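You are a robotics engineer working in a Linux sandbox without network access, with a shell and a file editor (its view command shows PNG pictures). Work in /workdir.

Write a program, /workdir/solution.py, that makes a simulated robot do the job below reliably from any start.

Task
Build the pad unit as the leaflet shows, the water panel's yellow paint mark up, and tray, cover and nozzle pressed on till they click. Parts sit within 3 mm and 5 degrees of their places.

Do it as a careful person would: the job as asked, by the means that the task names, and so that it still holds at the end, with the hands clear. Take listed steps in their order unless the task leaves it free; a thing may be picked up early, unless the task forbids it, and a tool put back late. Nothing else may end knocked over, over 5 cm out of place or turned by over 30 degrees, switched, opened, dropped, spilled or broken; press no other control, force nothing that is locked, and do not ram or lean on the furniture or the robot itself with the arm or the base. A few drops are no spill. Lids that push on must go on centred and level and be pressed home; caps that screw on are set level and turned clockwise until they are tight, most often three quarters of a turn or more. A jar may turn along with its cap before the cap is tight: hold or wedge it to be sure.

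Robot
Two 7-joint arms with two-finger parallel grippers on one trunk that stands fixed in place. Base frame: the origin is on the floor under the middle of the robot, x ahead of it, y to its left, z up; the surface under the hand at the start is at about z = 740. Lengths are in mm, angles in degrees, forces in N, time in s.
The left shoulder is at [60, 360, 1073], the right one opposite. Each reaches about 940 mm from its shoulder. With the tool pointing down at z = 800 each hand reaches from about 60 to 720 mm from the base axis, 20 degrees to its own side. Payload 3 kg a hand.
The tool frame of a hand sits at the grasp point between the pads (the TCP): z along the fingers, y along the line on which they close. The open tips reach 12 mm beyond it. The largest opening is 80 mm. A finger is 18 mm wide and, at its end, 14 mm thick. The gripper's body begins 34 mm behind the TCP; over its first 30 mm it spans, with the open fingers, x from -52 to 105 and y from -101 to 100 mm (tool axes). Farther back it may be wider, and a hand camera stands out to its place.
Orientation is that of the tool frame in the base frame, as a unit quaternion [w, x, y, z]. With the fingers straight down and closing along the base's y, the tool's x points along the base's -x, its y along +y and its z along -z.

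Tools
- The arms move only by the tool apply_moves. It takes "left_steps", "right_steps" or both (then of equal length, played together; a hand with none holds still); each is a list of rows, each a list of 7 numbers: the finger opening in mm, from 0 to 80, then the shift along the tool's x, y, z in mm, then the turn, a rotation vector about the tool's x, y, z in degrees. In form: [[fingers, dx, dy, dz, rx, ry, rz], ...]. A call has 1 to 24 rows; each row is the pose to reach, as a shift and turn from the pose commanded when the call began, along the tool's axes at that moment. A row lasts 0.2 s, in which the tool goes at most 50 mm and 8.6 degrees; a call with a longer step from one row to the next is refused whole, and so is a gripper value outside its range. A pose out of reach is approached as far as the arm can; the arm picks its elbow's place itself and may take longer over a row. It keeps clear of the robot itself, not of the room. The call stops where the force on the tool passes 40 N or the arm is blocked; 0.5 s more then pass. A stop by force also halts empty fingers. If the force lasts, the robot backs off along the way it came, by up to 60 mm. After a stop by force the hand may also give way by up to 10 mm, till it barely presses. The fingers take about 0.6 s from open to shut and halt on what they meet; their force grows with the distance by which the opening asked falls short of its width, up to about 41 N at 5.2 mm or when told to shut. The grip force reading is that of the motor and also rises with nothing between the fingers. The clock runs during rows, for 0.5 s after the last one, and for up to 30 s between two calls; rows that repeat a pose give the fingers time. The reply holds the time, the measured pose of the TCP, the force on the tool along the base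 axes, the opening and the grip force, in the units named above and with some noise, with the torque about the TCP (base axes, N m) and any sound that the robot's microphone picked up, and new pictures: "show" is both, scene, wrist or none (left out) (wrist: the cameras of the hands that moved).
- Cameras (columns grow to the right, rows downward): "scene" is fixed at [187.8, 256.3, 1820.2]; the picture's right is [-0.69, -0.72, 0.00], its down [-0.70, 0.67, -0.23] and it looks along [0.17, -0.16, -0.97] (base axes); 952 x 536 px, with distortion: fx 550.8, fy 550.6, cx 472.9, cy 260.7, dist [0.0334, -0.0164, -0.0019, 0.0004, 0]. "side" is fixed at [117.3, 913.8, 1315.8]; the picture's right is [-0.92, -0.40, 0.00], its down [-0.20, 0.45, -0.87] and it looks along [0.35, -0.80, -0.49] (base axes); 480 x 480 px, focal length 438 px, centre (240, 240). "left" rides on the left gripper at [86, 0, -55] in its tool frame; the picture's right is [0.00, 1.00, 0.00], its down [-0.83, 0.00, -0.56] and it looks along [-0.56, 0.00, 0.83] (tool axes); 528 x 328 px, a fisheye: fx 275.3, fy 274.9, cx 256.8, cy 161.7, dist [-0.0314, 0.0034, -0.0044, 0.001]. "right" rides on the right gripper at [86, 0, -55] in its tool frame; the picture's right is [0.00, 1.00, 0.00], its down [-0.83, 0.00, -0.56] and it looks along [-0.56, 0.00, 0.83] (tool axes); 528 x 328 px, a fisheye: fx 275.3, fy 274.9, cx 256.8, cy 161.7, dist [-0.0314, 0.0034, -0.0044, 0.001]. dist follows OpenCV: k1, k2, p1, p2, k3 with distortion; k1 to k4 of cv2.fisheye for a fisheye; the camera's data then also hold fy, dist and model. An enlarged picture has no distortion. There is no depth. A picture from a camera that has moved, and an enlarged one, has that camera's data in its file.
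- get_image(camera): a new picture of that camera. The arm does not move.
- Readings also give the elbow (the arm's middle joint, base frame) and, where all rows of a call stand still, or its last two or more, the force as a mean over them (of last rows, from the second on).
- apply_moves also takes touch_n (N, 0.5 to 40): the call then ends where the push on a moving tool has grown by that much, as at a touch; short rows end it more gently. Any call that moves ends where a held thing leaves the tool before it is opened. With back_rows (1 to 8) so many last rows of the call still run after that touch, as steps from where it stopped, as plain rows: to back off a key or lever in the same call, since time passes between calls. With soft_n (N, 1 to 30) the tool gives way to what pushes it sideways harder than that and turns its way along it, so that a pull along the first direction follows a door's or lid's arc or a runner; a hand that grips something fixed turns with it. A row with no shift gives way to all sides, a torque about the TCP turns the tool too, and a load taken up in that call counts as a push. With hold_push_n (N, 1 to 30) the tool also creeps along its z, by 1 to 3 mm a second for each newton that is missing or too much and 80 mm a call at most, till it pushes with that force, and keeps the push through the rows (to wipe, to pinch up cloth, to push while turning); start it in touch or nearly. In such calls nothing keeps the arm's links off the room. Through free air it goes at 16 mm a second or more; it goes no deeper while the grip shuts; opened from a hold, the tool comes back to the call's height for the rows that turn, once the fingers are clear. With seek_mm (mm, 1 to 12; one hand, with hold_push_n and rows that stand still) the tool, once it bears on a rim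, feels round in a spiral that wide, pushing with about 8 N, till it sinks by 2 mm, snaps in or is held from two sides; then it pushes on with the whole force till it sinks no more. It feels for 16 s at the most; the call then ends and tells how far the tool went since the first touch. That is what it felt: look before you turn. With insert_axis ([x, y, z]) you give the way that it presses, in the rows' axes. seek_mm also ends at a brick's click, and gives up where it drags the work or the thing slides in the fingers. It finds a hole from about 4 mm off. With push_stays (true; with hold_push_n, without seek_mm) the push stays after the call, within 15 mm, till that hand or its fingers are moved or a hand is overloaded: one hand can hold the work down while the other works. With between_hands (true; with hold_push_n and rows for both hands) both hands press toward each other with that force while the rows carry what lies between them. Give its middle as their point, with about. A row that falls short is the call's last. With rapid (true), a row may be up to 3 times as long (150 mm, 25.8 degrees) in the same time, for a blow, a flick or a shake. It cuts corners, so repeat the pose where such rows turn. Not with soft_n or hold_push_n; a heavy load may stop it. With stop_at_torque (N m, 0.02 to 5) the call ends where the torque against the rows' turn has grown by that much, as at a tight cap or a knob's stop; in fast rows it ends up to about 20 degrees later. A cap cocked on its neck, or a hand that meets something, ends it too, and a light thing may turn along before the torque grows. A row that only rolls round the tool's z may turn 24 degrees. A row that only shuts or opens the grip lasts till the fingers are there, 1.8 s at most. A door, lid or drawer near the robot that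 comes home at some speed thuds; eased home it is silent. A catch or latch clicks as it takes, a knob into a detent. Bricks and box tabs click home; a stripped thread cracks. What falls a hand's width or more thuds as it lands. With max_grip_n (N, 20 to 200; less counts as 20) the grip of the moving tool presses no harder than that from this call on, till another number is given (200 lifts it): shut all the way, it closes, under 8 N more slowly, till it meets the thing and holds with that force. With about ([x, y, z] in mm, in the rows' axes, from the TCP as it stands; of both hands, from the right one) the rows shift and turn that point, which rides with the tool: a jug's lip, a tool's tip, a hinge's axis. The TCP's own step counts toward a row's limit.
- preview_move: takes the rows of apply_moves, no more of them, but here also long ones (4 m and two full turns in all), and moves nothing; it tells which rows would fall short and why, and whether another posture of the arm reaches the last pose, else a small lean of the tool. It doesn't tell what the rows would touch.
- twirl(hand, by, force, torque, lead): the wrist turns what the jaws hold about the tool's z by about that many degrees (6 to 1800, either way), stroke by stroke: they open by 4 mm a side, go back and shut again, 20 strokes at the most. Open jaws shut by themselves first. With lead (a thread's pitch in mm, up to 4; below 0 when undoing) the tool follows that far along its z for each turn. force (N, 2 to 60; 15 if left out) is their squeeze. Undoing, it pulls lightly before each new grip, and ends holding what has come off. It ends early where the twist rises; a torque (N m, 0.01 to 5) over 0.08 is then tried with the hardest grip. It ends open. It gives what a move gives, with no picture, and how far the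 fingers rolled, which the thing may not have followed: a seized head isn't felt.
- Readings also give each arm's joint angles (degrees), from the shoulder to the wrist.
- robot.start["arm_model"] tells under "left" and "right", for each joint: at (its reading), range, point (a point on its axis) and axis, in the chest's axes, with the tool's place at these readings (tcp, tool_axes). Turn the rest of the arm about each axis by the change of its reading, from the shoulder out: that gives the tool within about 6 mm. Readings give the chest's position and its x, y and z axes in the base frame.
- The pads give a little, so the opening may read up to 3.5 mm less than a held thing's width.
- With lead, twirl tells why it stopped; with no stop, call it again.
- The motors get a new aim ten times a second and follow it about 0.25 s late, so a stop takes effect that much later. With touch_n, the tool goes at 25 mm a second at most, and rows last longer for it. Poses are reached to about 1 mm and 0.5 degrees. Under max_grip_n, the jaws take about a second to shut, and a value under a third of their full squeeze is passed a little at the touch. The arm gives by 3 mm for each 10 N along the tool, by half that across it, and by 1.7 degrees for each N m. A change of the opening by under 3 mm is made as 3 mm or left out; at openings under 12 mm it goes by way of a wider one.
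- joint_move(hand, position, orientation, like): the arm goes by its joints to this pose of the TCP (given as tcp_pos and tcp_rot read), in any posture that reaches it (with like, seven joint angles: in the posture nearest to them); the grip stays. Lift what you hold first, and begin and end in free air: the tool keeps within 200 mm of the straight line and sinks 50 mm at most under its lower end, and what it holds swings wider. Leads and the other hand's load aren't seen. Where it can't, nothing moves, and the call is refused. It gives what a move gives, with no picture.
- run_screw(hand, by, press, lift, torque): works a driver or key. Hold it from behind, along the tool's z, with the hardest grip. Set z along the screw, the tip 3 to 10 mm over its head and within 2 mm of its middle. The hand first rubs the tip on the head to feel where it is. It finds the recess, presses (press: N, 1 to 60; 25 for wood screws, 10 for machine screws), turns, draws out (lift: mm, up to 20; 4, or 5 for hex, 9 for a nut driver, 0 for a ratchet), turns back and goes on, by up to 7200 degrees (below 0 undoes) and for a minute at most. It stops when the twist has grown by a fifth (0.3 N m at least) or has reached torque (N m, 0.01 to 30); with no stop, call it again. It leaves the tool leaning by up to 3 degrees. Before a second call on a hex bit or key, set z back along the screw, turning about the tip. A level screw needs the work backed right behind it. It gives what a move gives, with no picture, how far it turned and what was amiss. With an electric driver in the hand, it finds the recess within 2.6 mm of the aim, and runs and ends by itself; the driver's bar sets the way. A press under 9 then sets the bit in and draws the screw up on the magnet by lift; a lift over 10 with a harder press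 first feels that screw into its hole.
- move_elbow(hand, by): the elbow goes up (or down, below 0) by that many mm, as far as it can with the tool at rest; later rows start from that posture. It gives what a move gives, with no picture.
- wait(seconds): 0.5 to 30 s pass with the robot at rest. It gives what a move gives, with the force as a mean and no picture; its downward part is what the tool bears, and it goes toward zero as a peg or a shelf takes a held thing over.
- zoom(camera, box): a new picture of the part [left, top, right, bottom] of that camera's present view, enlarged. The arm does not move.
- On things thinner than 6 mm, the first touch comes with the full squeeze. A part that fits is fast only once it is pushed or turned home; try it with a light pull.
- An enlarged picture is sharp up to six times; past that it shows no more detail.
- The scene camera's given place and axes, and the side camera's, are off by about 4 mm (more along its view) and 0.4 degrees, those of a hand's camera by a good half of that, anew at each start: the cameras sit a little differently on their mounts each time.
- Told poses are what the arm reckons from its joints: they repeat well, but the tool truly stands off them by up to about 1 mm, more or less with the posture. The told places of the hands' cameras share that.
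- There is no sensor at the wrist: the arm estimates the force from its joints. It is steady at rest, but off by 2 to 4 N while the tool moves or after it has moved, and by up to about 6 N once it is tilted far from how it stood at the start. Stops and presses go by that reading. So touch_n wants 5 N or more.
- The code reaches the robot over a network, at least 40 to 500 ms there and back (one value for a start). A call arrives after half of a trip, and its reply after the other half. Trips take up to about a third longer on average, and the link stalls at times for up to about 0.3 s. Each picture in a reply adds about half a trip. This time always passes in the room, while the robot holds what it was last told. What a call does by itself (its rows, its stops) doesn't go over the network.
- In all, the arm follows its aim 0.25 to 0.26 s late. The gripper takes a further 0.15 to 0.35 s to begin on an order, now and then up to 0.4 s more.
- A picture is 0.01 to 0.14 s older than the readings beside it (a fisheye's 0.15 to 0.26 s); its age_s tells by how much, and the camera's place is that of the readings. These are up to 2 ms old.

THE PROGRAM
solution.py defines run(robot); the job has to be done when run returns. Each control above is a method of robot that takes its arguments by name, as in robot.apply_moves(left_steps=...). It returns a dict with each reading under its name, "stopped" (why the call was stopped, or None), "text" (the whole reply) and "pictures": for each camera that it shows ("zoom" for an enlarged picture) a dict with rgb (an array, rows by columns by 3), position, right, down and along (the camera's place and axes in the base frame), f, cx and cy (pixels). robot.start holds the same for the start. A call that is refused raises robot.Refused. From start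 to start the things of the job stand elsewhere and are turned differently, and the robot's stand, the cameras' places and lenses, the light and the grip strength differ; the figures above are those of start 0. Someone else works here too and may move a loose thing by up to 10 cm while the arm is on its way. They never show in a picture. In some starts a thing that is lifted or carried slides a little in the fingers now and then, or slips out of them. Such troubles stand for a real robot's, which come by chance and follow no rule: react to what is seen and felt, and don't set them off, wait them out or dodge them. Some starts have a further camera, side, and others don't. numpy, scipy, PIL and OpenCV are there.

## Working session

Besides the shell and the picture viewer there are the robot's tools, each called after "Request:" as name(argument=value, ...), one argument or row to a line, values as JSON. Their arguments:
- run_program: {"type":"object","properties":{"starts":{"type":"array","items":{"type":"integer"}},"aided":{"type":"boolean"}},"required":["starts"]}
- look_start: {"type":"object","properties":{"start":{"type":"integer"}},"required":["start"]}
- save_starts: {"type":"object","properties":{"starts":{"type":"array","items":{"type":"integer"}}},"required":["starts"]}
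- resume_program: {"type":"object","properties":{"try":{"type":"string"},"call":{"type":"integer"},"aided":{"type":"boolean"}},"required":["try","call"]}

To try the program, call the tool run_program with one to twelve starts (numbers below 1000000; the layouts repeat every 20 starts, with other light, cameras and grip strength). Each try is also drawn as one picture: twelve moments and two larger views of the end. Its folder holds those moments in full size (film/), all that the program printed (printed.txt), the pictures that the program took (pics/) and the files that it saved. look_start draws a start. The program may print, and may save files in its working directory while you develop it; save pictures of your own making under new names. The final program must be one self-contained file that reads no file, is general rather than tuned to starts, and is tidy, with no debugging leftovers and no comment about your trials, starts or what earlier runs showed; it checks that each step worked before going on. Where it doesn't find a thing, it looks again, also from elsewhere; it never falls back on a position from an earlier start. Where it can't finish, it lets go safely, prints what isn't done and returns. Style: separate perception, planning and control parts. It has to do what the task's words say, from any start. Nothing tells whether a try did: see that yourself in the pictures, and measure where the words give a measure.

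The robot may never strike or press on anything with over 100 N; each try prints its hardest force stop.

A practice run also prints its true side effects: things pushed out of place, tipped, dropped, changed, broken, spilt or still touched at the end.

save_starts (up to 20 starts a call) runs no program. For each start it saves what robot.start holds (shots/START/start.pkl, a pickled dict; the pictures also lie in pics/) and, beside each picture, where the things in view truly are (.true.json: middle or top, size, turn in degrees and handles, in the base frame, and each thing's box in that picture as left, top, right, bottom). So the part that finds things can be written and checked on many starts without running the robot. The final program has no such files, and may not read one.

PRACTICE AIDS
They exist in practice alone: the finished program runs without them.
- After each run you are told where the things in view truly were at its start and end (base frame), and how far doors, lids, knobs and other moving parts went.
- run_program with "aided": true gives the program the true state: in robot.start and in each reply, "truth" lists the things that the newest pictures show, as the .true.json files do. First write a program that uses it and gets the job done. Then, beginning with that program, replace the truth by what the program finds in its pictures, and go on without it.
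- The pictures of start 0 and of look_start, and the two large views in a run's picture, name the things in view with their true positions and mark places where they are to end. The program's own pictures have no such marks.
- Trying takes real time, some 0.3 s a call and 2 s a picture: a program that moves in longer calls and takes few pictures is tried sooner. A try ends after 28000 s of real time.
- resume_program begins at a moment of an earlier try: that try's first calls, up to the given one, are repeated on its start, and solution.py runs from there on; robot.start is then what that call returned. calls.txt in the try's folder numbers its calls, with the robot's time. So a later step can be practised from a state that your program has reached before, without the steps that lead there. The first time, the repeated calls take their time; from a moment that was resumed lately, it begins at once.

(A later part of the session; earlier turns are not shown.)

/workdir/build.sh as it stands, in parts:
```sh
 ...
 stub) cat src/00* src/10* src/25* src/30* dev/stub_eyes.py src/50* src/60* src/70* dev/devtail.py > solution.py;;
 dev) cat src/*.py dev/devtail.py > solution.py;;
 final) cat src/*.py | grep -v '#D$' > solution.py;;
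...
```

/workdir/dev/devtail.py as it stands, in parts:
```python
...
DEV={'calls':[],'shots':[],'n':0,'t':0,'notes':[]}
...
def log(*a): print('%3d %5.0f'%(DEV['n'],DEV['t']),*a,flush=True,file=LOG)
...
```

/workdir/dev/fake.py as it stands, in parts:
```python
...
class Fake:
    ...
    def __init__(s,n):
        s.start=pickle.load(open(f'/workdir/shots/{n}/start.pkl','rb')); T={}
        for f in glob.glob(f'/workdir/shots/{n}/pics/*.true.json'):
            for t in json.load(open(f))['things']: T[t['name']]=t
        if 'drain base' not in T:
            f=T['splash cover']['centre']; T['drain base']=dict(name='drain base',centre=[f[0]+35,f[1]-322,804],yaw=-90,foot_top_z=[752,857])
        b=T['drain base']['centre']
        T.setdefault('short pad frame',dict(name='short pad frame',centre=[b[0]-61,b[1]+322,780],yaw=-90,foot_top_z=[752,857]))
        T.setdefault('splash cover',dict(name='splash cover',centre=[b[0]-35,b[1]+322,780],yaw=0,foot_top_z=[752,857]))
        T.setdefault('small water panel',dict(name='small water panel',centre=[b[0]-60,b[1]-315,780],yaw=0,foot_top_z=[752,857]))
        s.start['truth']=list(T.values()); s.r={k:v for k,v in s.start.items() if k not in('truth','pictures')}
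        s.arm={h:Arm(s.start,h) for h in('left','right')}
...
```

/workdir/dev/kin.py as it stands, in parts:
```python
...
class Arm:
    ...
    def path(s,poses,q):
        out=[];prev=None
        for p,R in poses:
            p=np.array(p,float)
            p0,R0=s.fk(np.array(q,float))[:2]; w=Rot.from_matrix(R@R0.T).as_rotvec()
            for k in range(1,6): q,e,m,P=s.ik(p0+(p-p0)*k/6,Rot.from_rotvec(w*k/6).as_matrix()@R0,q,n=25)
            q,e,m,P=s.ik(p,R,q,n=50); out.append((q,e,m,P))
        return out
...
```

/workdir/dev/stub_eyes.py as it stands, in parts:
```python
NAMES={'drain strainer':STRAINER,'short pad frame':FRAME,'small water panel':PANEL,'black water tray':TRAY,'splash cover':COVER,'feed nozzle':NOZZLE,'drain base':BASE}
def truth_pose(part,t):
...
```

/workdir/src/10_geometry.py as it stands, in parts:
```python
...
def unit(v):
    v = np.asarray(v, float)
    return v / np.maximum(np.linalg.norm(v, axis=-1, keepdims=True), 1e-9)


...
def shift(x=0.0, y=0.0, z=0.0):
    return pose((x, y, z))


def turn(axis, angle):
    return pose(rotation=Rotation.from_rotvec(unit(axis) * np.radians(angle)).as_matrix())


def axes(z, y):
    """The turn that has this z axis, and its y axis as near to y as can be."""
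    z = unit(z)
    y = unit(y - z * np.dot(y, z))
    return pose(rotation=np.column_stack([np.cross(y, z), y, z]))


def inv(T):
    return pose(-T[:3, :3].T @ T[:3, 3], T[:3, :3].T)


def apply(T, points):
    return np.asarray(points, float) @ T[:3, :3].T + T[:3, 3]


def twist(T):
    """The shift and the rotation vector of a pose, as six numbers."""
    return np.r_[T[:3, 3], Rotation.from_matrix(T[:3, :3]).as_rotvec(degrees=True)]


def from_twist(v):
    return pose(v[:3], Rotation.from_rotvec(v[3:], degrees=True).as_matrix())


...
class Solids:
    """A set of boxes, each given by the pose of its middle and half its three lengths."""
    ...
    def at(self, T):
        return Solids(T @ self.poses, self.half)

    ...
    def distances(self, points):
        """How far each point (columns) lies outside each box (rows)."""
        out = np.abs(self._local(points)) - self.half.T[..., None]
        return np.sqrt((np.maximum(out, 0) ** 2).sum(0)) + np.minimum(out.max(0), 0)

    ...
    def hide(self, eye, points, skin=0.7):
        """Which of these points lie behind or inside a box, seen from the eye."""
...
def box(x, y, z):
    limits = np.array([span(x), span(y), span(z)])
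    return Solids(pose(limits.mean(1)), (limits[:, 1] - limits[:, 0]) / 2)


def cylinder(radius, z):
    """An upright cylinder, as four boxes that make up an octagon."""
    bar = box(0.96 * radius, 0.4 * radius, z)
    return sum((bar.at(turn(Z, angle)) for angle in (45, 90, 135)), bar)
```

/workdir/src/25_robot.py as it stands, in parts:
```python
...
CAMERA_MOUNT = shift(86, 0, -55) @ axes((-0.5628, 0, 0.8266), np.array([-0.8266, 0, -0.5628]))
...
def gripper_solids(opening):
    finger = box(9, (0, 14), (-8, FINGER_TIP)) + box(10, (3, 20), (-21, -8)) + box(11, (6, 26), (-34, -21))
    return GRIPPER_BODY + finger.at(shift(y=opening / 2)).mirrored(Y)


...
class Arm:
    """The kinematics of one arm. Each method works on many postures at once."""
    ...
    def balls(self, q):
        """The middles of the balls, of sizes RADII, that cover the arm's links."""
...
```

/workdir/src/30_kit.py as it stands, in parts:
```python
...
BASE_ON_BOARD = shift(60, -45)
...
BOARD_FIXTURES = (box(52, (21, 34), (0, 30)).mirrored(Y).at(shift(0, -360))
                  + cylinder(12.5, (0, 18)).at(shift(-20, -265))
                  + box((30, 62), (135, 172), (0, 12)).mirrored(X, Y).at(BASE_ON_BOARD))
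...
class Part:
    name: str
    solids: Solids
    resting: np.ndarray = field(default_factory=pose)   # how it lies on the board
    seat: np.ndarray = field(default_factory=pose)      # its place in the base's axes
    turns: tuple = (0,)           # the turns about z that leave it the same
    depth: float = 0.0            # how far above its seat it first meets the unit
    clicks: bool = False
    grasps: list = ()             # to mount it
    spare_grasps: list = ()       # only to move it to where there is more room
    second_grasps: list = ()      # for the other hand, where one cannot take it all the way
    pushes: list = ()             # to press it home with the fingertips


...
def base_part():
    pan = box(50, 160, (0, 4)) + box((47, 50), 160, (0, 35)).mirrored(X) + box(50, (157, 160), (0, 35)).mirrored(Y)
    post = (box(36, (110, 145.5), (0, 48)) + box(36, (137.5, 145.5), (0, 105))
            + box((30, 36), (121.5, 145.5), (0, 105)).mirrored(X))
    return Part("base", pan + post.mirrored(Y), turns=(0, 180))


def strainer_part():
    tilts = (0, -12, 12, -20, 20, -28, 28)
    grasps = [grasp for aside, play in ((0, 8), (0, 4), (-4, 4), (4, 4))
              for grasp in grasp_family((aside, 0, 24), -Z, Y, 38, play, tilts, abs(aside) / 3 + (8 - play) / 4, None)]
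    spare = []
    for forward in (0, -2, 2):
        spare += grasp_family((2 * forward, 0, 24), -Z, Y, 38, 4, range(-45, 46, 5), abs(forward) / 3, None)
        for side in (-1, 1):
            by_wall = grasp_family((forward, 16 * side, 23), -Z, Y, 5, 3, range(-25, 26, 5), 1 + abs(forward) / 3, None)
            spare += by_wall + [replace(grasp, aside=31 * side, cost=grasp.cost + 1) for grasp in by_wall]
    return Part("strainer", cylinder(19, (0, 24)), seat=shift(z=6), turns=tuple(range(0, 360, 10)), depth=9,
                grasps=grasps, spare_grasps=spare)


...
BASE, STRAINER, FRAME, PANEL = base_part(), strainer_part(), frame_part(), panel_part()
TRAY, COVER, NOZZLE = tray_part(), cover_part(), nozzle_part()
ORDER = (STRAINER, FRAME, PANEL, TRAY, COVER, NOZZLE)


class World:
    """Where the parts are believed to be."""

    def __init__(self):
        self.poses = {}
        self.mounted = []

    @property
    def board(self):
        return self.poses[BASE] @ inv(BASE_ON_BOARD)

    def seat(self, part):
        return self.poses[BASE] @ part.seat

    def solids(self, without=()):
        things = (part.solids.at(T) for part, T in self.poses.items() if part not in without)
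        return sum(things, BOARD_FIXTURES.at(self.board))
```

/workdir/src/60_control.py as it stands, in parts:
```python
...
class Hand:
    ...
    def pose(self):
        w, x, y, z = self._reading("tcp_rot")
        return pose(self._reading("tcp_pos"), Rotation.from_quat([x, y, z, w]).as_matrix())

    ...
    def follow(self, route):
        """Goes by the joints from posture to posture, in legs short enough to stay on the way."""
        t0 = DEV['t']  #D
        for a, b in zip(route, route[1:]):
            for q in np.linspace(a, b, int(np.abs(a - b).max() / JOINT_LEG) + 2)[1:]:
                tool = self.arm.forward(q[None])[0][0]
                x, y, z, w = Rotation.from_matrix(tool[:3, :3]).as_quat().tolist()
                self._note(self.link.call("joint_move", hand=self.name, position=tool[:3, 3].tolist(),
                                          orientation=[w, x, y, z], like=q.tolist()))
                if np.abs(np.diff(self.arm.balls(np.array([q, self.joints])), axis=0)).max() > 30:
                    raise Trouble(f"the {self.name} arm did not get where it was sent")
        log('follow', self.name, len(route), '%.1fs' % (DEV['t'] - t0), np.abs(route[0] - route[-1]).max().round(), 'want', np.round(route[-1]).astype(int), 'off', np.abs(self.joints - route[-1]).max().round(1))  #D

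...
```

View /workdir/v/m.png

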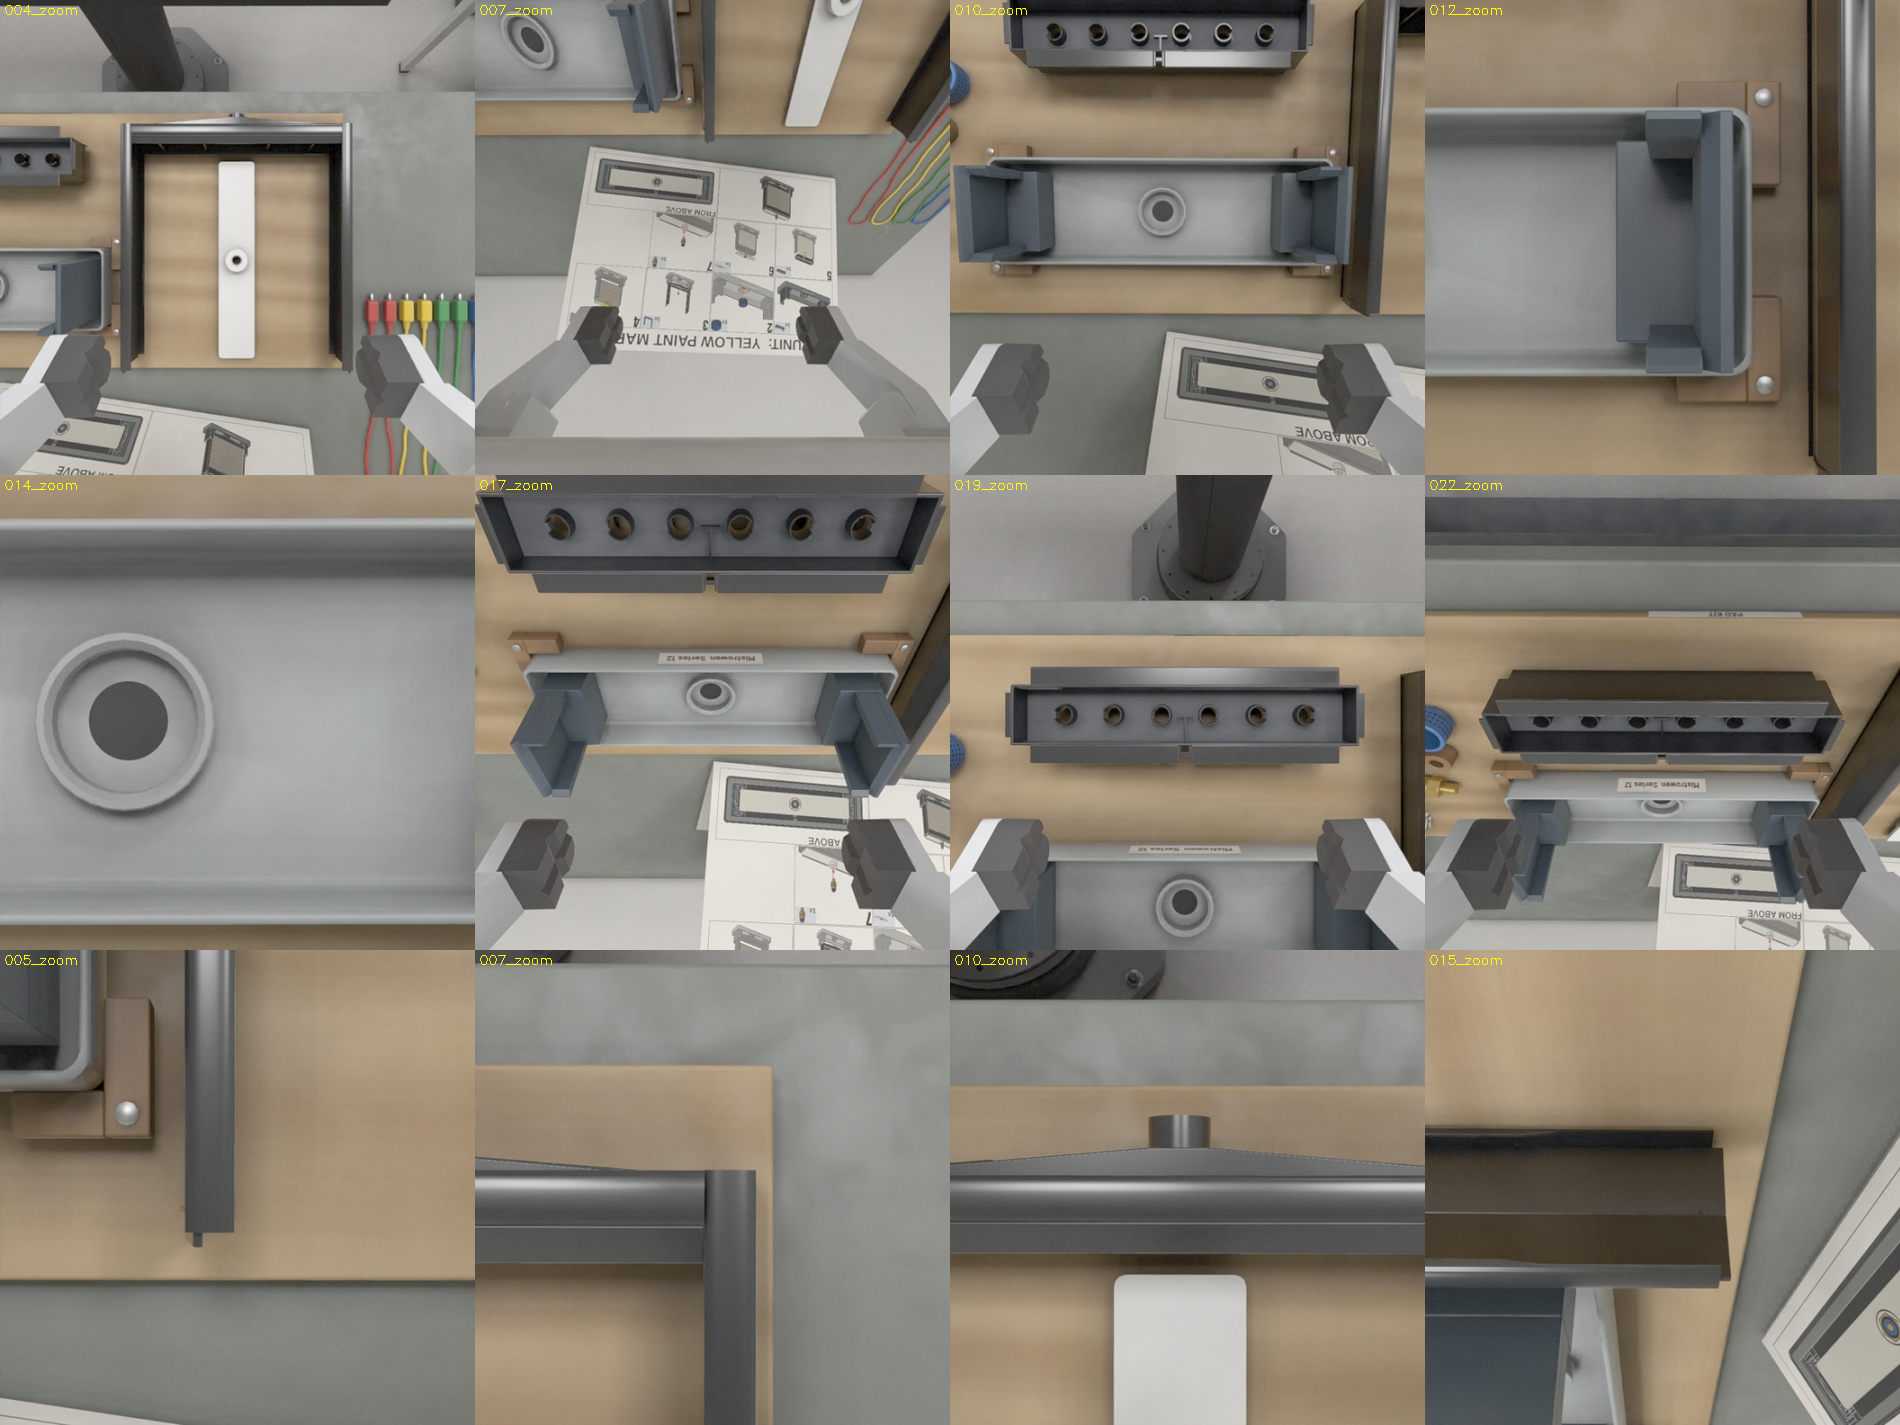

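```bash
cd /workdir && cat > src/28_outline.py <<'E'
# ==================================================================================================
# Outlines: the edges by which a thing is known in a picture, cut into short pieces
# ==================================================================================================

PIECE_POINTS = 12
ALONG_PIECE = np.linspace(0, 1, PIECE_POINTS)


def straight(a, b, longest=18.0):
    """A straight edge, as an array by piece, point and coordinate."""
    a, b = np.array(a, float), np.array(b, float)
    count = int(np.ceil(np.linalg.norm(b - a) / longest))
    return a + (b - a) * ((np.arange(count)[:, None] + 0.05 + 0.9 * ALONG_PIECE) / count)[..., None]


def circle(radius, z, x=0.0, y=0.0, count=10):
    angle = 2 * np.pi * (np.arange(count)[:, None] + 0.05 + 0.9 * ALONG_PIECE) / count
    return np.stack([x + radius * np.cos(angle), y + radius * np.sin(angle), z + 0 * angle], 2)


def mirrored(edges, *normals):
    for normal in normals:
        edges = edges + [edge * (1 - 2 * normal) for edge in edges]
    return edges


def box_edges(solids, longest=18.0):
    """The edges of a body that is put together from boxes, without its smooth seams."""
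    edges, corners = [], np.array([(1, 1), (1, -1), (-1, -1), (-1, 1)])
    for T, half, axis, corner in ((T, half, axis, corner) for T, half in zip(solids.poses, solids.half)
                                  for axis in np.flatnonzero(half > 2.5) for corner in corners):
        across = np.delete(np.eye(3), axis, 0)
        middle, end = corner @ across * half, np.eye(3)[axis] * half
        edge = apply(T, straight(middle - end, middle + end, longest))
        around = edge[:, [0, -1], None] + 0.3 * corners @ across @ T[:3, :3].T
        filled = (solids.distances(around.reshape(-1, 3)).min(0) < 0).reshape(-1, 2, 4).sum(2)
        edges.append(edge[(filled % 2 == 1).all(1)])
    return [edge for edge in edges if len(edge)]


class Outline:
    """`body` is what blocks the view, `barrels` are round stretches (radius, from z, to z), and
    `tone` tells whether the thing is darker (-1) or lighter (1) than what is usually behind it."""

    def __init__(self, body, edges, barrels=(), tone=0, ragged=False):
        self.body, self.edges, self.barrels, self.tone, self.ragged = body, edges, barrels, tone, ragged

    def pieces(self, eye):
        """All pieces as seen from a point in the thing's own axes, and the edge that each is on."""
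        edges = list(self.edges)
        for (radius, low, high), side in itertools.product(self.barrels, (-1, 1)):
            angle = np.arctan2(eye[1], eye[0]) + side * np.arccos(min(radius / np.hypot(*eye[:2]), 1))
            x, y = radius * np.cos(angle), radius * np.sin(angle)
            edges.append(straight((x, y, low), (x, y, high), 8))
        return np.concatenate(edges), np.repeat(np.arange(len(edges)), [len(edge) for edge in edges])


E
cat > src/38_world.py <<'E'
# ==================================================================================================
# Perception: what is believed
# ==================================================================================================

def spread(mm, degrees):
    """The covariance of a pose; each of the two is one number or three, in the pose's own axes."""
    return np.diag(np.r_[np.broadcast_to(mm, 3), np.broadcast_to(degrees, 3)].astype(float) ** 2)


def adjoint(T):
    """Takes a small motion in the axes of T to the axes in which T is given."""
    R, lever = T[:3, :3], np.cross(np.eye(3), T[:3, 3])
    return np.block([[R, np.radians(1) * lever @ R], [np.zeros((3, 3)), R]])


class World:
    """The poses of parts, hands and cameras, with the covariance of all their errors together.

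    A thing may ride on a carrier: a part or a camera on a hand, a hand on its told pose. What one
    picture shows of two things thus tells how they stand to each other, whatever the camera's error."""

    def __init__(self):
        self.local, self.carrier, self.slot = {}, {}, {}
        self.covariance = np.zeros((0, 0))
        self.mounted = []

    def __contains__(self, key):
        return key in self.local

    def __getitem__(self, key):
        carrier = self.carrier.get(key)
        return self.local[key] if carrier is None else self[carrier] @ self.local[key]

    def copy(self):
        other = World()
        other.take_over(self)
        return other

    def take_over(self, other):
        for name, value in vars(other).items():
            setattr(self, name, value.copy())

    def place(self, key, T, covariance, carrier=None):
        """Starts afresh with a thing; T is its pose on its carrier."""
        if key not in self.slot:
            self.slot[key] = slice(len(self.covariance), len(self.covariance) + 6)
            self.covariance = np.pad(self.covariance, (0, 6))
        own = self.slot[key]
        self.covariance[own], self.covariance[:, own] = 0, 0
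        self.covariance[own, own] = covariance
        self.local[key], self.carrier[key] = T, carrier

    def forget(self, key):
        self.local.pop(key, None)
        self.carrier.pop(key, None)

    def in_own_axes(self, key, covariance, frame):
        """A covariance that is given about another frame, for the thing's own axes."""
        change = adjoint(inv(self[key]) @ frame)
        return change @ covariance @ change.T

    def loosen(self, key, covariance, frame=None):
        """Allows for the thing having moved a little."""
        own = self.slot[key]
        self.covariance[own, own] += covariance if frame is None else self.in_own_axes(key, covariance, frame)

    def correct(self, change):
        for key, own in self.slot.items():
            if key in self:
                self.local[key] = self.local[key] @ from_twist(change[own])

    def slopes(self, key, points, ways):
        """How far points of a thing move along the given ways with each of the errors."""
        slopes = np.zeros((len(points), len(self.covariance)))
        while key in self.slot:
            T = self[key]
            levers = np.radians(np.cross(points - T[:3, 3], ways))
            slopes[:, self.slot[key]] = np.c_[ways @ T[:3, :3], levers @ T[:3, :3]]
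            key = self.carrier[key]
        return slopes

    def offset_slopes(self, key, other, points):
        """The slopes of where these points of one thing are relative to another, along x, y and z."""
        points, ways = np.repeat(points, 3, 0), np.tile(np.eye(3), (len(points), 1))
        return self.slopes(key, points, ways) - self.slopes(other, points, ways)

    def doubt(self, key, other, points):
        """The largest standard deviations along x, y and z of these points, relative to another thing."""
        slopes = self.offset_slopes(key, other, points)
        return np.sqrt((slopes @ self.covariance * slopes).sum(1)).reshape(-1, 3).max(0)

    @property
    def parts(self):
        return [part for part in (BASE, *ORDER) if part in self]

    @property
    def board(self):
        return self[BASE] @ inv(BASE_ON_BOARD)

    def seat(self, part):
        """Where the part belongs, as the part that bears it stands now."""
        support = SUPPORT[part]
        return self[support] @ inv(support.seat) @ part.seat if support in self.mounted else self[BASE] @ part.seat

    def solids(self, without=()):
        things = (part.solids.at(self[part]) for part in self.parts if part not in without)
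        return sum(things, BOARD_FIXTURES.at(self.board))


E
cat > src/42_fit.py <<'E'
# ==================================================================================================
# Perception: fitting outlines to pictures
# ==================================================================================================

PEAKS = 5             # how many edges are kept along each search line
REACH = 32            # steps to each side along a search line
MODEL_ERROR = 0.25    # how well the outlines' measures are known


class Picture:
    """An enlarged, hence undistorted, picture, and the robot's body as it stood in it."""

    def __init__(self, data, camera, screens):
        self.rgb, self.camera, self.screens = data["rgb"], camera, screens
        self.f, self.centre = data["f"], np.array([data["cx"], data["cy"]])
        self.size = np.array(self.rgb.shape[1::-1])
        self.logs = np.log(self.rgb.astype(np.float32) + 16)

    def project(self, view, points):
        local = (points - view[:3, 3]) @ view[:3, :3]
        return local[..., :2] / np.maximum(local[..., 2:], 1e-3) * self.f + self.centre

    def shows(self, pixels, margin=0):
        return ((pixels >= margin) & (pixels <= self.size - 1 - margin)).all(-1)

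    def smoothed(self, step):
        return cv2.GaussianBlur(self.logs, (0, 0), 0.75 * step)

    def roughness(self, scale):
        """How much fine pattern there is about each pixel, at `scale` pixels to the millimetre."""
        grey = cv2.GaussianBlur(self.logs.mean(2), (0, 0), max(0.7, 0.25 * scale))
        slope = np.hypot(*np.gradient(grey)) * max(1.0, 0.35 * scale)
        return cv2.GaussianBlur(np.clip(slope / 0.045 - 0.25, 0, 1), (0, 0), max(1.2, 1.1 * scale))[..., None]


def look_up(image, pixels):
    grid = pixels.reshape(len(pixels), -1, 2).astype(np.float32)
    values = cv2.remap(image, grid, None, cv2.INTER_LINEAR, borderMode=cv2.BORDER_REPLICATE)
    return values.reshape(*pixels.shape[:-1], -1)


def visible_pieces(world, part, eye, screens):
    """The pieces of a part's outline that can be seen from the eye, the edge that each is on, and
    the side (1 or -1) on which the part lies where a piece is on its silhouette."""
    outline, T = part.outline, world[part]
    pieces, edge = outline.pieces(apply(inv(T), eye))
    pieces, body = apply(T, pieces), outline.body.at(T)
    middle = pieces[:, PIECE_POINTS // 2]
    aside = unit(np.cross(middle - eye, pieces[:, -1] - pieces[:, 0]))
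    covered = [body.hide(eye, 2 * (middle + way * aside) - eye, 0).astype(int) for way in (1.2, -1.2)]
    side = covered[0] - covered[1]
    others = sum((other.outline.body.at(world[other]) for other in world.parts if other is not part), body + screens)
    seen = np.flatnonzero(side != 0 if outline.ragged else side == side)
    hidden = others.hide(eye, pieces[seen][:, [0, PIECE_POINTS // 2, -1]].reshape(-1, 3)).reshape(-1, 3)
    seen = seen[~hidden.any(1)]
    return pieces[seen], edge[seen], side[seen]


@dataclass
class Readings:
    """For each piece of outline: what edges lie across it, and how it would move with each error."""

    slopes: np.ndarray       # pixels across the piece for each error of the world
    peaks: np.ndarray        # where the edges lie, in pixels from the piece
    strengths: np.ndarray
    clutter: np.ndarray      # how much edge strength there is to a pixel of search line
    width: np.ndarray        # how closely the true edge is expected
    chance: np.ndarray       # that it shows at all
    weight: np.ndarray       # less than 1, since the pieces of one edge share their errors
    owner: np.ndarray
    debug: np.ndarray  #D

    @staticmethod
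    def joined(several):
        return Readings(*(np.concatenate(columns) for columns in zip(*(vars(one).values() for one in several))))

    def odds(self, moved, width, rows=slice(None)):
        """For pieces moved so far, how well each edge explains them, against none doing so."""
        off = (self.peaks[rows] - moved[..., None]) / width[..., None]
        scale = self.chance[rows] / (1 - self.chance[rows]) / (2.5 * width * self.clutter[rows])
        return self.strengths[rows] * scale[..., None] * np.exp(-0.5 * off ** 2)


def read_edges(world, picture, part, covariance):
    """Searches across each visible piece of the part's outline, as far as the covariance asks."""
    view, outline = world[picture.camera], part.outline
    pieces, edge, side = visible_pieces(world, part, view[:3, 3], picture.screens)
    pixels = picture.project(view, pieces)
    length = np.linalg.norm(pixels[:, -1] - pixels[:, 0], axis=1)
    normals = unit(np.gradient(pixels, axis=1))[..., ::-1] * [-1, 1]
    middle, normal = pixels[:, PIECE_POINTS // 2], normals[:, PIECE_POINTS // 2]
    usable = picture.shows(pixels, 3).all(1) & (length > 3)
    offsets = middle[None] - middle[:, None]
    crowded = ((np.abs(normal @ normal.T) > 0.97) & (np.abs((offsets * normal[:, None]).sum(2)) < 2.5) & usable
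               & (np.linalg.norm(offsets, axis=2) < 0.7 * length[:, None] + 2.5) & (edge != edge[:, None])).any(1)
    keep = usable & ((side != 0) | ~crowded)
    if keep.sum() < 3:
        return None
    points, pixels, normals, normal, edge, side, length = (
        values[keep] for values in (pieces[:, PIECE_POINTS // 2], pixels, normals, normal, edge, side, length))

    local = apply(inv(view), points)
    scale = picture.f / local[:, 2]
    ways = np.c_[normal, -(normal * local[:, :2]).sum(1) / local[:, 2]] * scale[:, None] @ view[:3, :3].T
    slopes = world.slopes(part, points, ways) - world.slopes(picture.camera, points, ways)
    reach = 3 * np.sqrt((slopes @ covariance * slopes).sum(1)) + 5
    step = max(1.0, np.percentile(reach, 80) / REACH, np.median(scale) * (0.5 if outline.ragged else 0.15))

    lines = pixels[:, None] + step * np.arange(-REACH - 1, REACH + 2)[:, None, None] * normals[:, None]
    if outline.ragged:
        profile = look_up(picture.roughness(np.median(scale)), lines).mean(2)
        response = (profile[:, 2:, 0] - profile[:, :-2, 0]).clip(*np.where(side > 0, [[0], [9]], [[-9], [0]])[..., None])
        response = np.abs(response) / step * max(1.2, 1.1 * np.median(scale)) * 0.3
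    else:
        profile = look_up(picture.smoothed(step), lines).mean(2)
        change = (profile[:, 2:] - profile[:, :-2]) / 2
        response = np.sqrt((change ** 2).mean(2))
        response *= np.where(change.mean(2) * (side * outline.tone)[:, None] < 0, 0.3, 1)
    before, here, after = response[:, :-2], response[:, 1:-1], response[:, 2:]
    floor = np.maximum(0.008, 2.5 * np.percentile(response, 25, axis=1, keepdims=True))
    strength = np.where((here > before) & (here >= after) & (here > floor), here / (here + 0.05), 0)
    place = step * (np.arange(1 - REACH, REACH) + 0.5 * (before - after) / np.minimum(before - 2 * here + after, -1e-9))
    near = np.abs(np.arange(1 - REACH, REACH) * step) < np.maximum(reach, 10 * step)[:, None]
    best = np.argsort(-strength * near, axis=1)[:, :PEAKS]
    clutter = ((strength * near).sum(1) + 0.6) / near.sum(1) / step
    width = np.hypot(0.45 * step, scale * (1.2 if outline.ragged else MODEL_ERROR))
    weight = np.bincount(edge)[edge] ** -0.5 * np.minimum(length / 12, 1) * np.where(side != 0, 1, 0.5)
    return Readings(slopes, np.take_along_axis(np.where(strength > 0, place, 0), best, 1),
                    np.take_along_axis(strength * near, best, 1), clutter, width, np.where(side != 0, 0.85, 0.55),
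                    weight, np.full(len(edge), part),
                    np.c_[edge, side, pixels[:, 0], pixels[:, -1], normal, ways @ world[part][:3, :3], apply(inv(world[part]), points)],  #D
                    )


def sample_matches(readings, covariance, random, count=400):
    """Likely errors, found by matching piece after piece in many ways at once (a particle filter)."""
    errors, covariance, weights = np.zeros((count, len(covariance))), covariance.copy(), np.ones(count)
    promise = readings.strengths.max(1) * readings.chance / readings.clutter * readings.weight ** 0.5
    for row in np.argsort(-promise * random.uniform(0.3, 1, len(promise)))[:150]:
        gain = covariance @ readings.slopes[row]
        variance = gain @ readings.slopes[row] + (1.5 * readings.width[row]) ** 2
        moved = errors @ readings.slopes[row]
        odds = np.c_[readings.odds(moved, np.sqrt(variance), row), np.ones(count)].cumsum(1)
        choice = (odds < random.uniform(0, odds[:, -1])[:, None]).sum(1)
        surprise = np.where(choice < PEAKS, readings.peaks[row, choice % PEAKS] - moved,
                            random.normal(0, np.sqrt(variance), count))
        errors += np.outer(surprise, gain / variance)
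        covariance -= np.outer(gain, gain / variance)
        weights *= odds[:, -1] ** 0.5
        weights /= weights.sum()
        if (weights ** 2).sum() > 2.5 / count:
            errors, weights = errors[random.choice(count, count, p=weights)], np.ones(count)
    return errors[random.choice(count, 6, p=weights / weights.sum())]


def polish(readings, covariance, so_far, error):
    """The nearest best error by reweighted least squares, its covariance and its score.

    The readings were taken with the error `so_far` already allowed for."""
    slopes = readings.slopes
    for blur in (1.6, 1.3, 1, 1, 1, 1):
        odds = readings.odds(slopes @ (error - so_far), blur * readings.width)
        total = odds.sum(1)
        target = (odds * readings.peaks).sum(1) / np.maximum(total, 1e-12) + slopes @ so_far
        weighted = slopes.T * (total / (1 + total) * readings.weight / readings.width ** 2)
        shrink = np.linalg.inv(np.eye(len(covariance)) + covariance @ weighted @ slopes)
        error = shrink @ covariance @ weighted @ target
    surprise = error @ weighted @ (target - slopes @ error)
    return error, shrink @ covariance, readings.weight @ np.log1p(total) - surprise / 2, total


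def fit(world, pictures, parts):
    """The world as it is in the light of these pictures, and the share of each part's edges found."""
    error, covariance, random = np.zeros(len(world.covariance)), world.covariance, np.random.default_rng(0)
    trial, support = world.copy(), dict.fromkeys(parts, 0.0)
    for search in (True, True, False):
        found = [read_edges(trial, picture, part, covariance) for picture in pictures for part in parts]
        if not any(found):
            break
        readings = Readings.joined(filter(None, found))
        starts = [error, *(error + sample_matches(readings, covariance, random) if search else ())]
        error, left, _, odds = max((polish(readings, world.covariance, error, start) for start in starts),
                                   key=lambda result: result[2])
        covariance = 4 * left + 0.03 * covariance
        trial = world.copy()
        trial.correct(error)
        trial.covariance = (left + left.T) / 2
        for part in parts:
            own = readings.owner == part
            share = readings.weight[own] * readings.chance[own]
            support[part] = share @ (odds / (1 + odds))[own] / (share.sum() + 0.5)
        DEV['fit'] = (found, readings, odds)  #D
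    return trial, support


E
python - <<'E'
p='/workdir/src/30_kit.py'; s=open(p).read()
s=s[:s.index("class World:")]
s=s.replace("ORDER = (STRAINER, FRAME, PANEL, TRAY, COVER, NOZZLE)\n","ORDER = (STRAINER, FRAME, PANEL, TRAY, COVER, NOZZLE)\nSUPPORT = {STRAINER: BASE, FRAME: BASE, PANEL: FRAME, TRAY: FRAME, COVER: TRAY, NOZZLE: COVER}\n")
s=s.replace("    solids: Solids\n    resting","    solids: Solids\n    outline: Outline\n    resting")
s=s.replace('''    return Part("base", pan + post.mirrored(Y), turns''','''    return Part("base", pan + post.mirrored(Y), base_outline(), turns''')
for n in ('strainer','frame','panel','tray','cover','nozzle'):
    import re
    s=re.sub(r'(return Part\("%s", (?:solids|cylinder\(19, \(0, 24\)\)|box\(20.5, 126.5, 123\))), '%n, r'\1, %s_outline(), '%n, s)
open(p,'w').write(s)
E
cat > src/29_shapes.py <<'E'
def base_outline():
    post = (box(28, (110, 137.5), (4, 48)) + box(36, (137.5, 145.5), (4, 105))
            + box((30, 36), (121.5, 137.5), (4, 105)).mirrored(X)).mirrored(Y)
    pan = box(49, 157, (0, 4)) + box((47, 50), 158, (0, 35)).mirrored(X) + box(48, (157, 160), (0, 35)).mirrored(Y)
    rim = (mirrored([straight((x, -148, z), (x, 148, z)) for x, z in ((50, 34), (47, 34), (50, 1))], X)
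           + mirrored([straight((-38, y, z), (38, y, z)) for y, z in ((160, 34), (157, 34))], Y))
    drain = [circle(24, 14), circle(20.5, 14), circle(11, 6)]
    return Outline(pan + post, box_edges(post) + rim + drain)


def strainer_outline():
    return Outline(cylinder(18.6, (0, 24)), [circle(19, 23.7), circle(15.8, 24), circle(18, 0.5)], [(18.6, 3, 23)])


def frame_outline():
    leg = box((26, 28.5), (120.7, 133), (0, 285)).mirrored(X) + box(26, (131, 133), (0, 285))
    trough = box((26, 28.5), 120.7, (0, 22.5)).mirrored(X) + box(26, 131, (0, 2))
    body = leg.mirrored(Y) + trough
    return Outline(body + cylinder(7.5, (-21, 0)), box_edges(body), [(7.5, -21, -10)], tone=-1)


def panel_outline():
    body = box(20.5, 126.5, 123)
    return Outline(body, box_edges(body, 45), ragged=True)


def tray_outline():
    body = (box((20.8, 22.3), 127, (-50, 0)).mirrored(X) + box(20.8, (125.5, 127), (-50, 0)).mirrored(Y)
            + box(20.8, 125.5, (-35, -33)) + box((-35.5, -22.3), 113, (-4, -2))
            + box((22.3, 35.5), (4.5, 113), (-4, -2)).mirrored(Y) + box(16.5, (127, 132), (-4, -2)).mirrored(Y))
    tubes = [circle(8.5, -25, 0, y, 6) for y in (-105, -63, -21, 21, 63, 105)]
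    return Outline(body, box_edges(body) + tubes, tone=-1)


def cover_outline():
    body = box(23, 127, (-20, -18)) + box(20, 122, (-27, -20)) + cylinder(13, (-18, 0))
    plate = (mirrored([straight((23, -122, z), (23, 122, z)) for z in (-18, -20)], X)
             + mirrored([straight((-18, 127, z), (18, 127, z)) for z in (-18, -20)], Y))
    return Outline(body, plate + [circle(13, 0), circle(7, 0), circle(13, -18)], [(13, -17, -1)], tone=1)


def nozzle_outline():
    body = cylinder(5.2, (-16, 0)) + cylinder(10.3, (0, 11)) + cylinder(8.2, (11, 25.5)) + cylinder(7.2, (25.5, 30))
    rings = [circle(radius, z, count=8) for radius, z in ((5.2, -16), (10.5, 0), (10.5, 11), (8.2, 25.5), (7.2, 30))]
    return Outline(body, rings, [(5.25, -15, 0), (10.6, 0.5, 10.5), (8.25, 11, 25), (7.25, 26, 29.5)])


E
grep -n "return Part" src/30_kit.py
```

```text
60:    return Part("base", pan + post.mirrored(Y), base_outline(), turns=(0, 180))
73:    return Part("strainer", cylinder(19, (0, 24)), strainer_outline(), seat=shift(z=6), turns=tuple(range(0, 360, 10)), depth=9,
82:    return Part("frame", solids, frame_outline(), shift(z=28.5) @ turn(Y, 90), shift(z=48), depth=58, grasps=grasps,
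90:    return Part("panel", box(20.5, 126.5, 123), panel_outline(), shift(z=126.5) @ axes(-X, -Z), shift(z=186), (0, 180), depth=274,
99:    return Part("tray", solids, tray_outline(), shift(z=50), shift(z=338), depth=49, clicks=True, grasps=across,
109:    return Part("cover", solids, cover_outline(), shift(z=27), shift(z=358), (0, 180), depth=8, clicks=True, grasps=grasps,
126:    return Part("nozzle", solids, nozzle_outline(), shift(z=10) @ axes(-X, Y), shift(z=358), tuple(range(0, 360, 60)), depth=16,
```

```bash
cd /workdir && cat > dev/pl.py <<'E'
# perception lab
import sys,glob,pickle,json,os,time
os.chdir('/workdir')
DEV={}
def log(*a): print(*a)
for f in sorted(glob.glob('src/*.py')):
    if os.path.basename(f)<'45': exec(compile(open(f).read(),f,'exec'))
np.set_printoptions(suppress=True,precision=2,linewidth=200)
PARTS={p.name:p for p in (BASE,*ORDER)}
NAMES={'drain strainer':STRAINER,'short pad frame':FRAME,'small water panel':PANEL,'black water tray':TRAY,'splash cover':COVER,'feed nozzle':NOZZLE,'drain base':BASE}
def truth_pose(part,t):
    x,y,z=t['centre']; R=turn(Z,t['yaw']+90)
    if part is BASE: return shift(x,y,752)@R
    if part is STRAINER: return shift(x,y,752)
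    if part is PANEL: return shift(x,y,752)@part.resting
    off={FRAME:-132,NOZZLE:7}.get(part,0)
    return shift(x,y,752)@R@shift(off)@part.resting
def start_truth(n):
    T={}
    for f in glob.glob(f'/workdir/shots/{n%20}/pics/*.true.json'):
        for t in json.load(open(f))['things']:
            if t['name'] in NAMES: T[NAMES[t['name']]]=truth_pose(NAMES[t['name']],t)
    return T
def cam_pose(c): return pose(c['position'],np.column_stack([c['right'],c['down'],c['along']]))
def grown(S,by): return Solids(S.poses,S.half+by)
def old_shots():
    "close-ups of start 7 with nothing moved"
    out=[]
    for f in sorted(glob.glob('runs/00[345]_start7/pics/*_zoom.png')):
        c=json.load(open(f[:-4]+'.json')); c['rgb']=cv2.imread(f)[...,::-1].copy(); C=cam_pose(c)
        scr=grown(gripper_solids(80),2).at(C@inv(CAMERA_MOUNT)) if C[2,3]<1300 else box(1,1,1)
        out.append(dict(name=f[5:8]+'/'+os.path.basename(f)[:3],pic=c,screens=scr,poses=start_truth(7),held=None,tag='',cam='hand' if C[2,3]<1300 else 'scene'))
    return out
def run_shots(run):
    D=pickle.load(open(f'runs/{run}/dev.pkl','rb')); arms={h:Arm(D['start'],h) for h in('left','right')}; out=[]
    for i,s in enumerate(D['shots']):
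        scr=box(1,1,1); held=None
        for h,(T,q,w,load) in s['hands'].items():
            scr=scr+grown(gripper_solids(w),2).at(T)
            if h!=s['cam']: scr=scr+Solids([pose(m) for m in arms[h].balls(q[None])[0]],np.outer(Arm.RADII,[.9]*3))
            if load: held=PARTS[load]
        out.append(dict(s,name=f'{run}/{i}',screens=scr,poses={PARTS[k]:T for k,T in s['poses'].items()},held=held))
    return out
def overlay(pic,trial,parts,k=1.,gamma=.7,marks=True):
    im=(255*(pic.rgb[...,::-1]/255.)**gamma).astype(np.uint8); im=cv2.resize(im,None,fx=k,fy=k,interpolation=cv2.INTER_CUBIC)
    for part in parts:
        r=read_edges(trial,pic,part,trial.covariance*0)
        if r is None: continue
        o=r.odds(np.zeros(len(r.width)),r.width).sum(1); view=trial[pic.camera]
        pcs=visible_pieces(trial,part,view[:3,3],pic.screens)[0]; px=pic.project(view,pcs)
        for d,oo in zip(r.debug,o):
            j=np.argmin(np.linalg.norm(px[:,0]-d[2:4],axis=1)+np.linalg.norm(px[:,-1]-d[4:6],axis=1))
            col=((0,255,0) if d[1] else (255,255,0)) if oo>1 else (0,0,255)
            for p in px[j][1::3] if not marks else px[j][[2,5,6,9]]: cv2.circle(im,tuple(np.round(((p+.5)*k-.5)*16).astype(int).tolist()),10,col,-1,cv2.LINE_AA,4)
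    return im
def sheet(ims,cols,out='v/m.png'):
    h=max(i.shape[0] for i in ims); w=max(i.shape[1] for i in ims); ims=[cv2.copyMakeBorder(i,0,h-i.shape[0],0,w-i.shape[1],0) for i in ims]
    while len(ims)%cols: ims.append(np.zeros_like(ims[0]))
    cv2.imwrite(out,np.vstack([np.hstack(ims[i:i+cols]) for i in range(0,len(ims),cols)]))
def label(im,t): cv2.putText(im,t,(3,14),0,.45,(0,255,255),1); return im
def single(s,parts,cam=(1.5,.25),part_sd=(.4,.3)):
    W=World()
    for p,T in s['poses'].items(): W.place(p,T,spread(*part_sd) if p is not s['held'] else spread(1.5,1))
    W.place('cam',cam_pose(s['pic']),spread(*cam) if s['cam']!='scene' else spread(4,.4)); pic=Picture(s['pic'],'cam',s['screens'])
    trial,sup=fit(W,[pic],[p for p in parts if p in W])
    return W,pic,trial,sup
E
cat > dev/p1.py <<'E'
exec(open('/workdir/dev/pl.py').read())
names=sys.argv[1].split(','); ims=[]
S=old_shots() if len(sys.argv)<5 else run_shots(sys.argv[4])
for s in S:
    if s['name'] in names or s['name'].split('/')[1] in names and len(sys.argv)>4:
        t=time.time(); W,pic,trial,sup=single(s,list(PARTS.values()))
        print(s['name'],'%.1fs'%(time.time()-t),twist(inv(W['cam'])@trial['cam']),{p.name:round(float(v),2) for p,v in sup.items() if v})
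        ims.append(label(overlay(pic,trial,list(PARTS.values()),float(sys.argv[3])),s['name']))
sheet(ims,int(sys.argv[2]))
E
export OMP_NUM_THREADS=1; python dev/p1.py 003/010,003/012,003/017,003/019 2 1.8
```

```text
003/010 0.2s [ 1.36 -2.24  1.74  0.15  0.09 -0.06] {'base': 0.72, 'strainer': 0.71, 'frame': 0.75, 'tray': 0.55}
003/012 0.2s [ 0.21 -0.8   2.05  0.3   0.11  0.32] {'base': 0.69, 'frame': 0.84}
003/017 0.2s [ 1.27 -2.43  2.35 -0.11  0.22 -0.13] {'base': 0.62, 'frame': 0.79, 'tray': 0.68}
003/019 0.2s [ 0.29 -0.86  3.55  0.07  0.31  0.16] {'base': 0.46, 'frame': 0.83, 'tray': 0.8}
```

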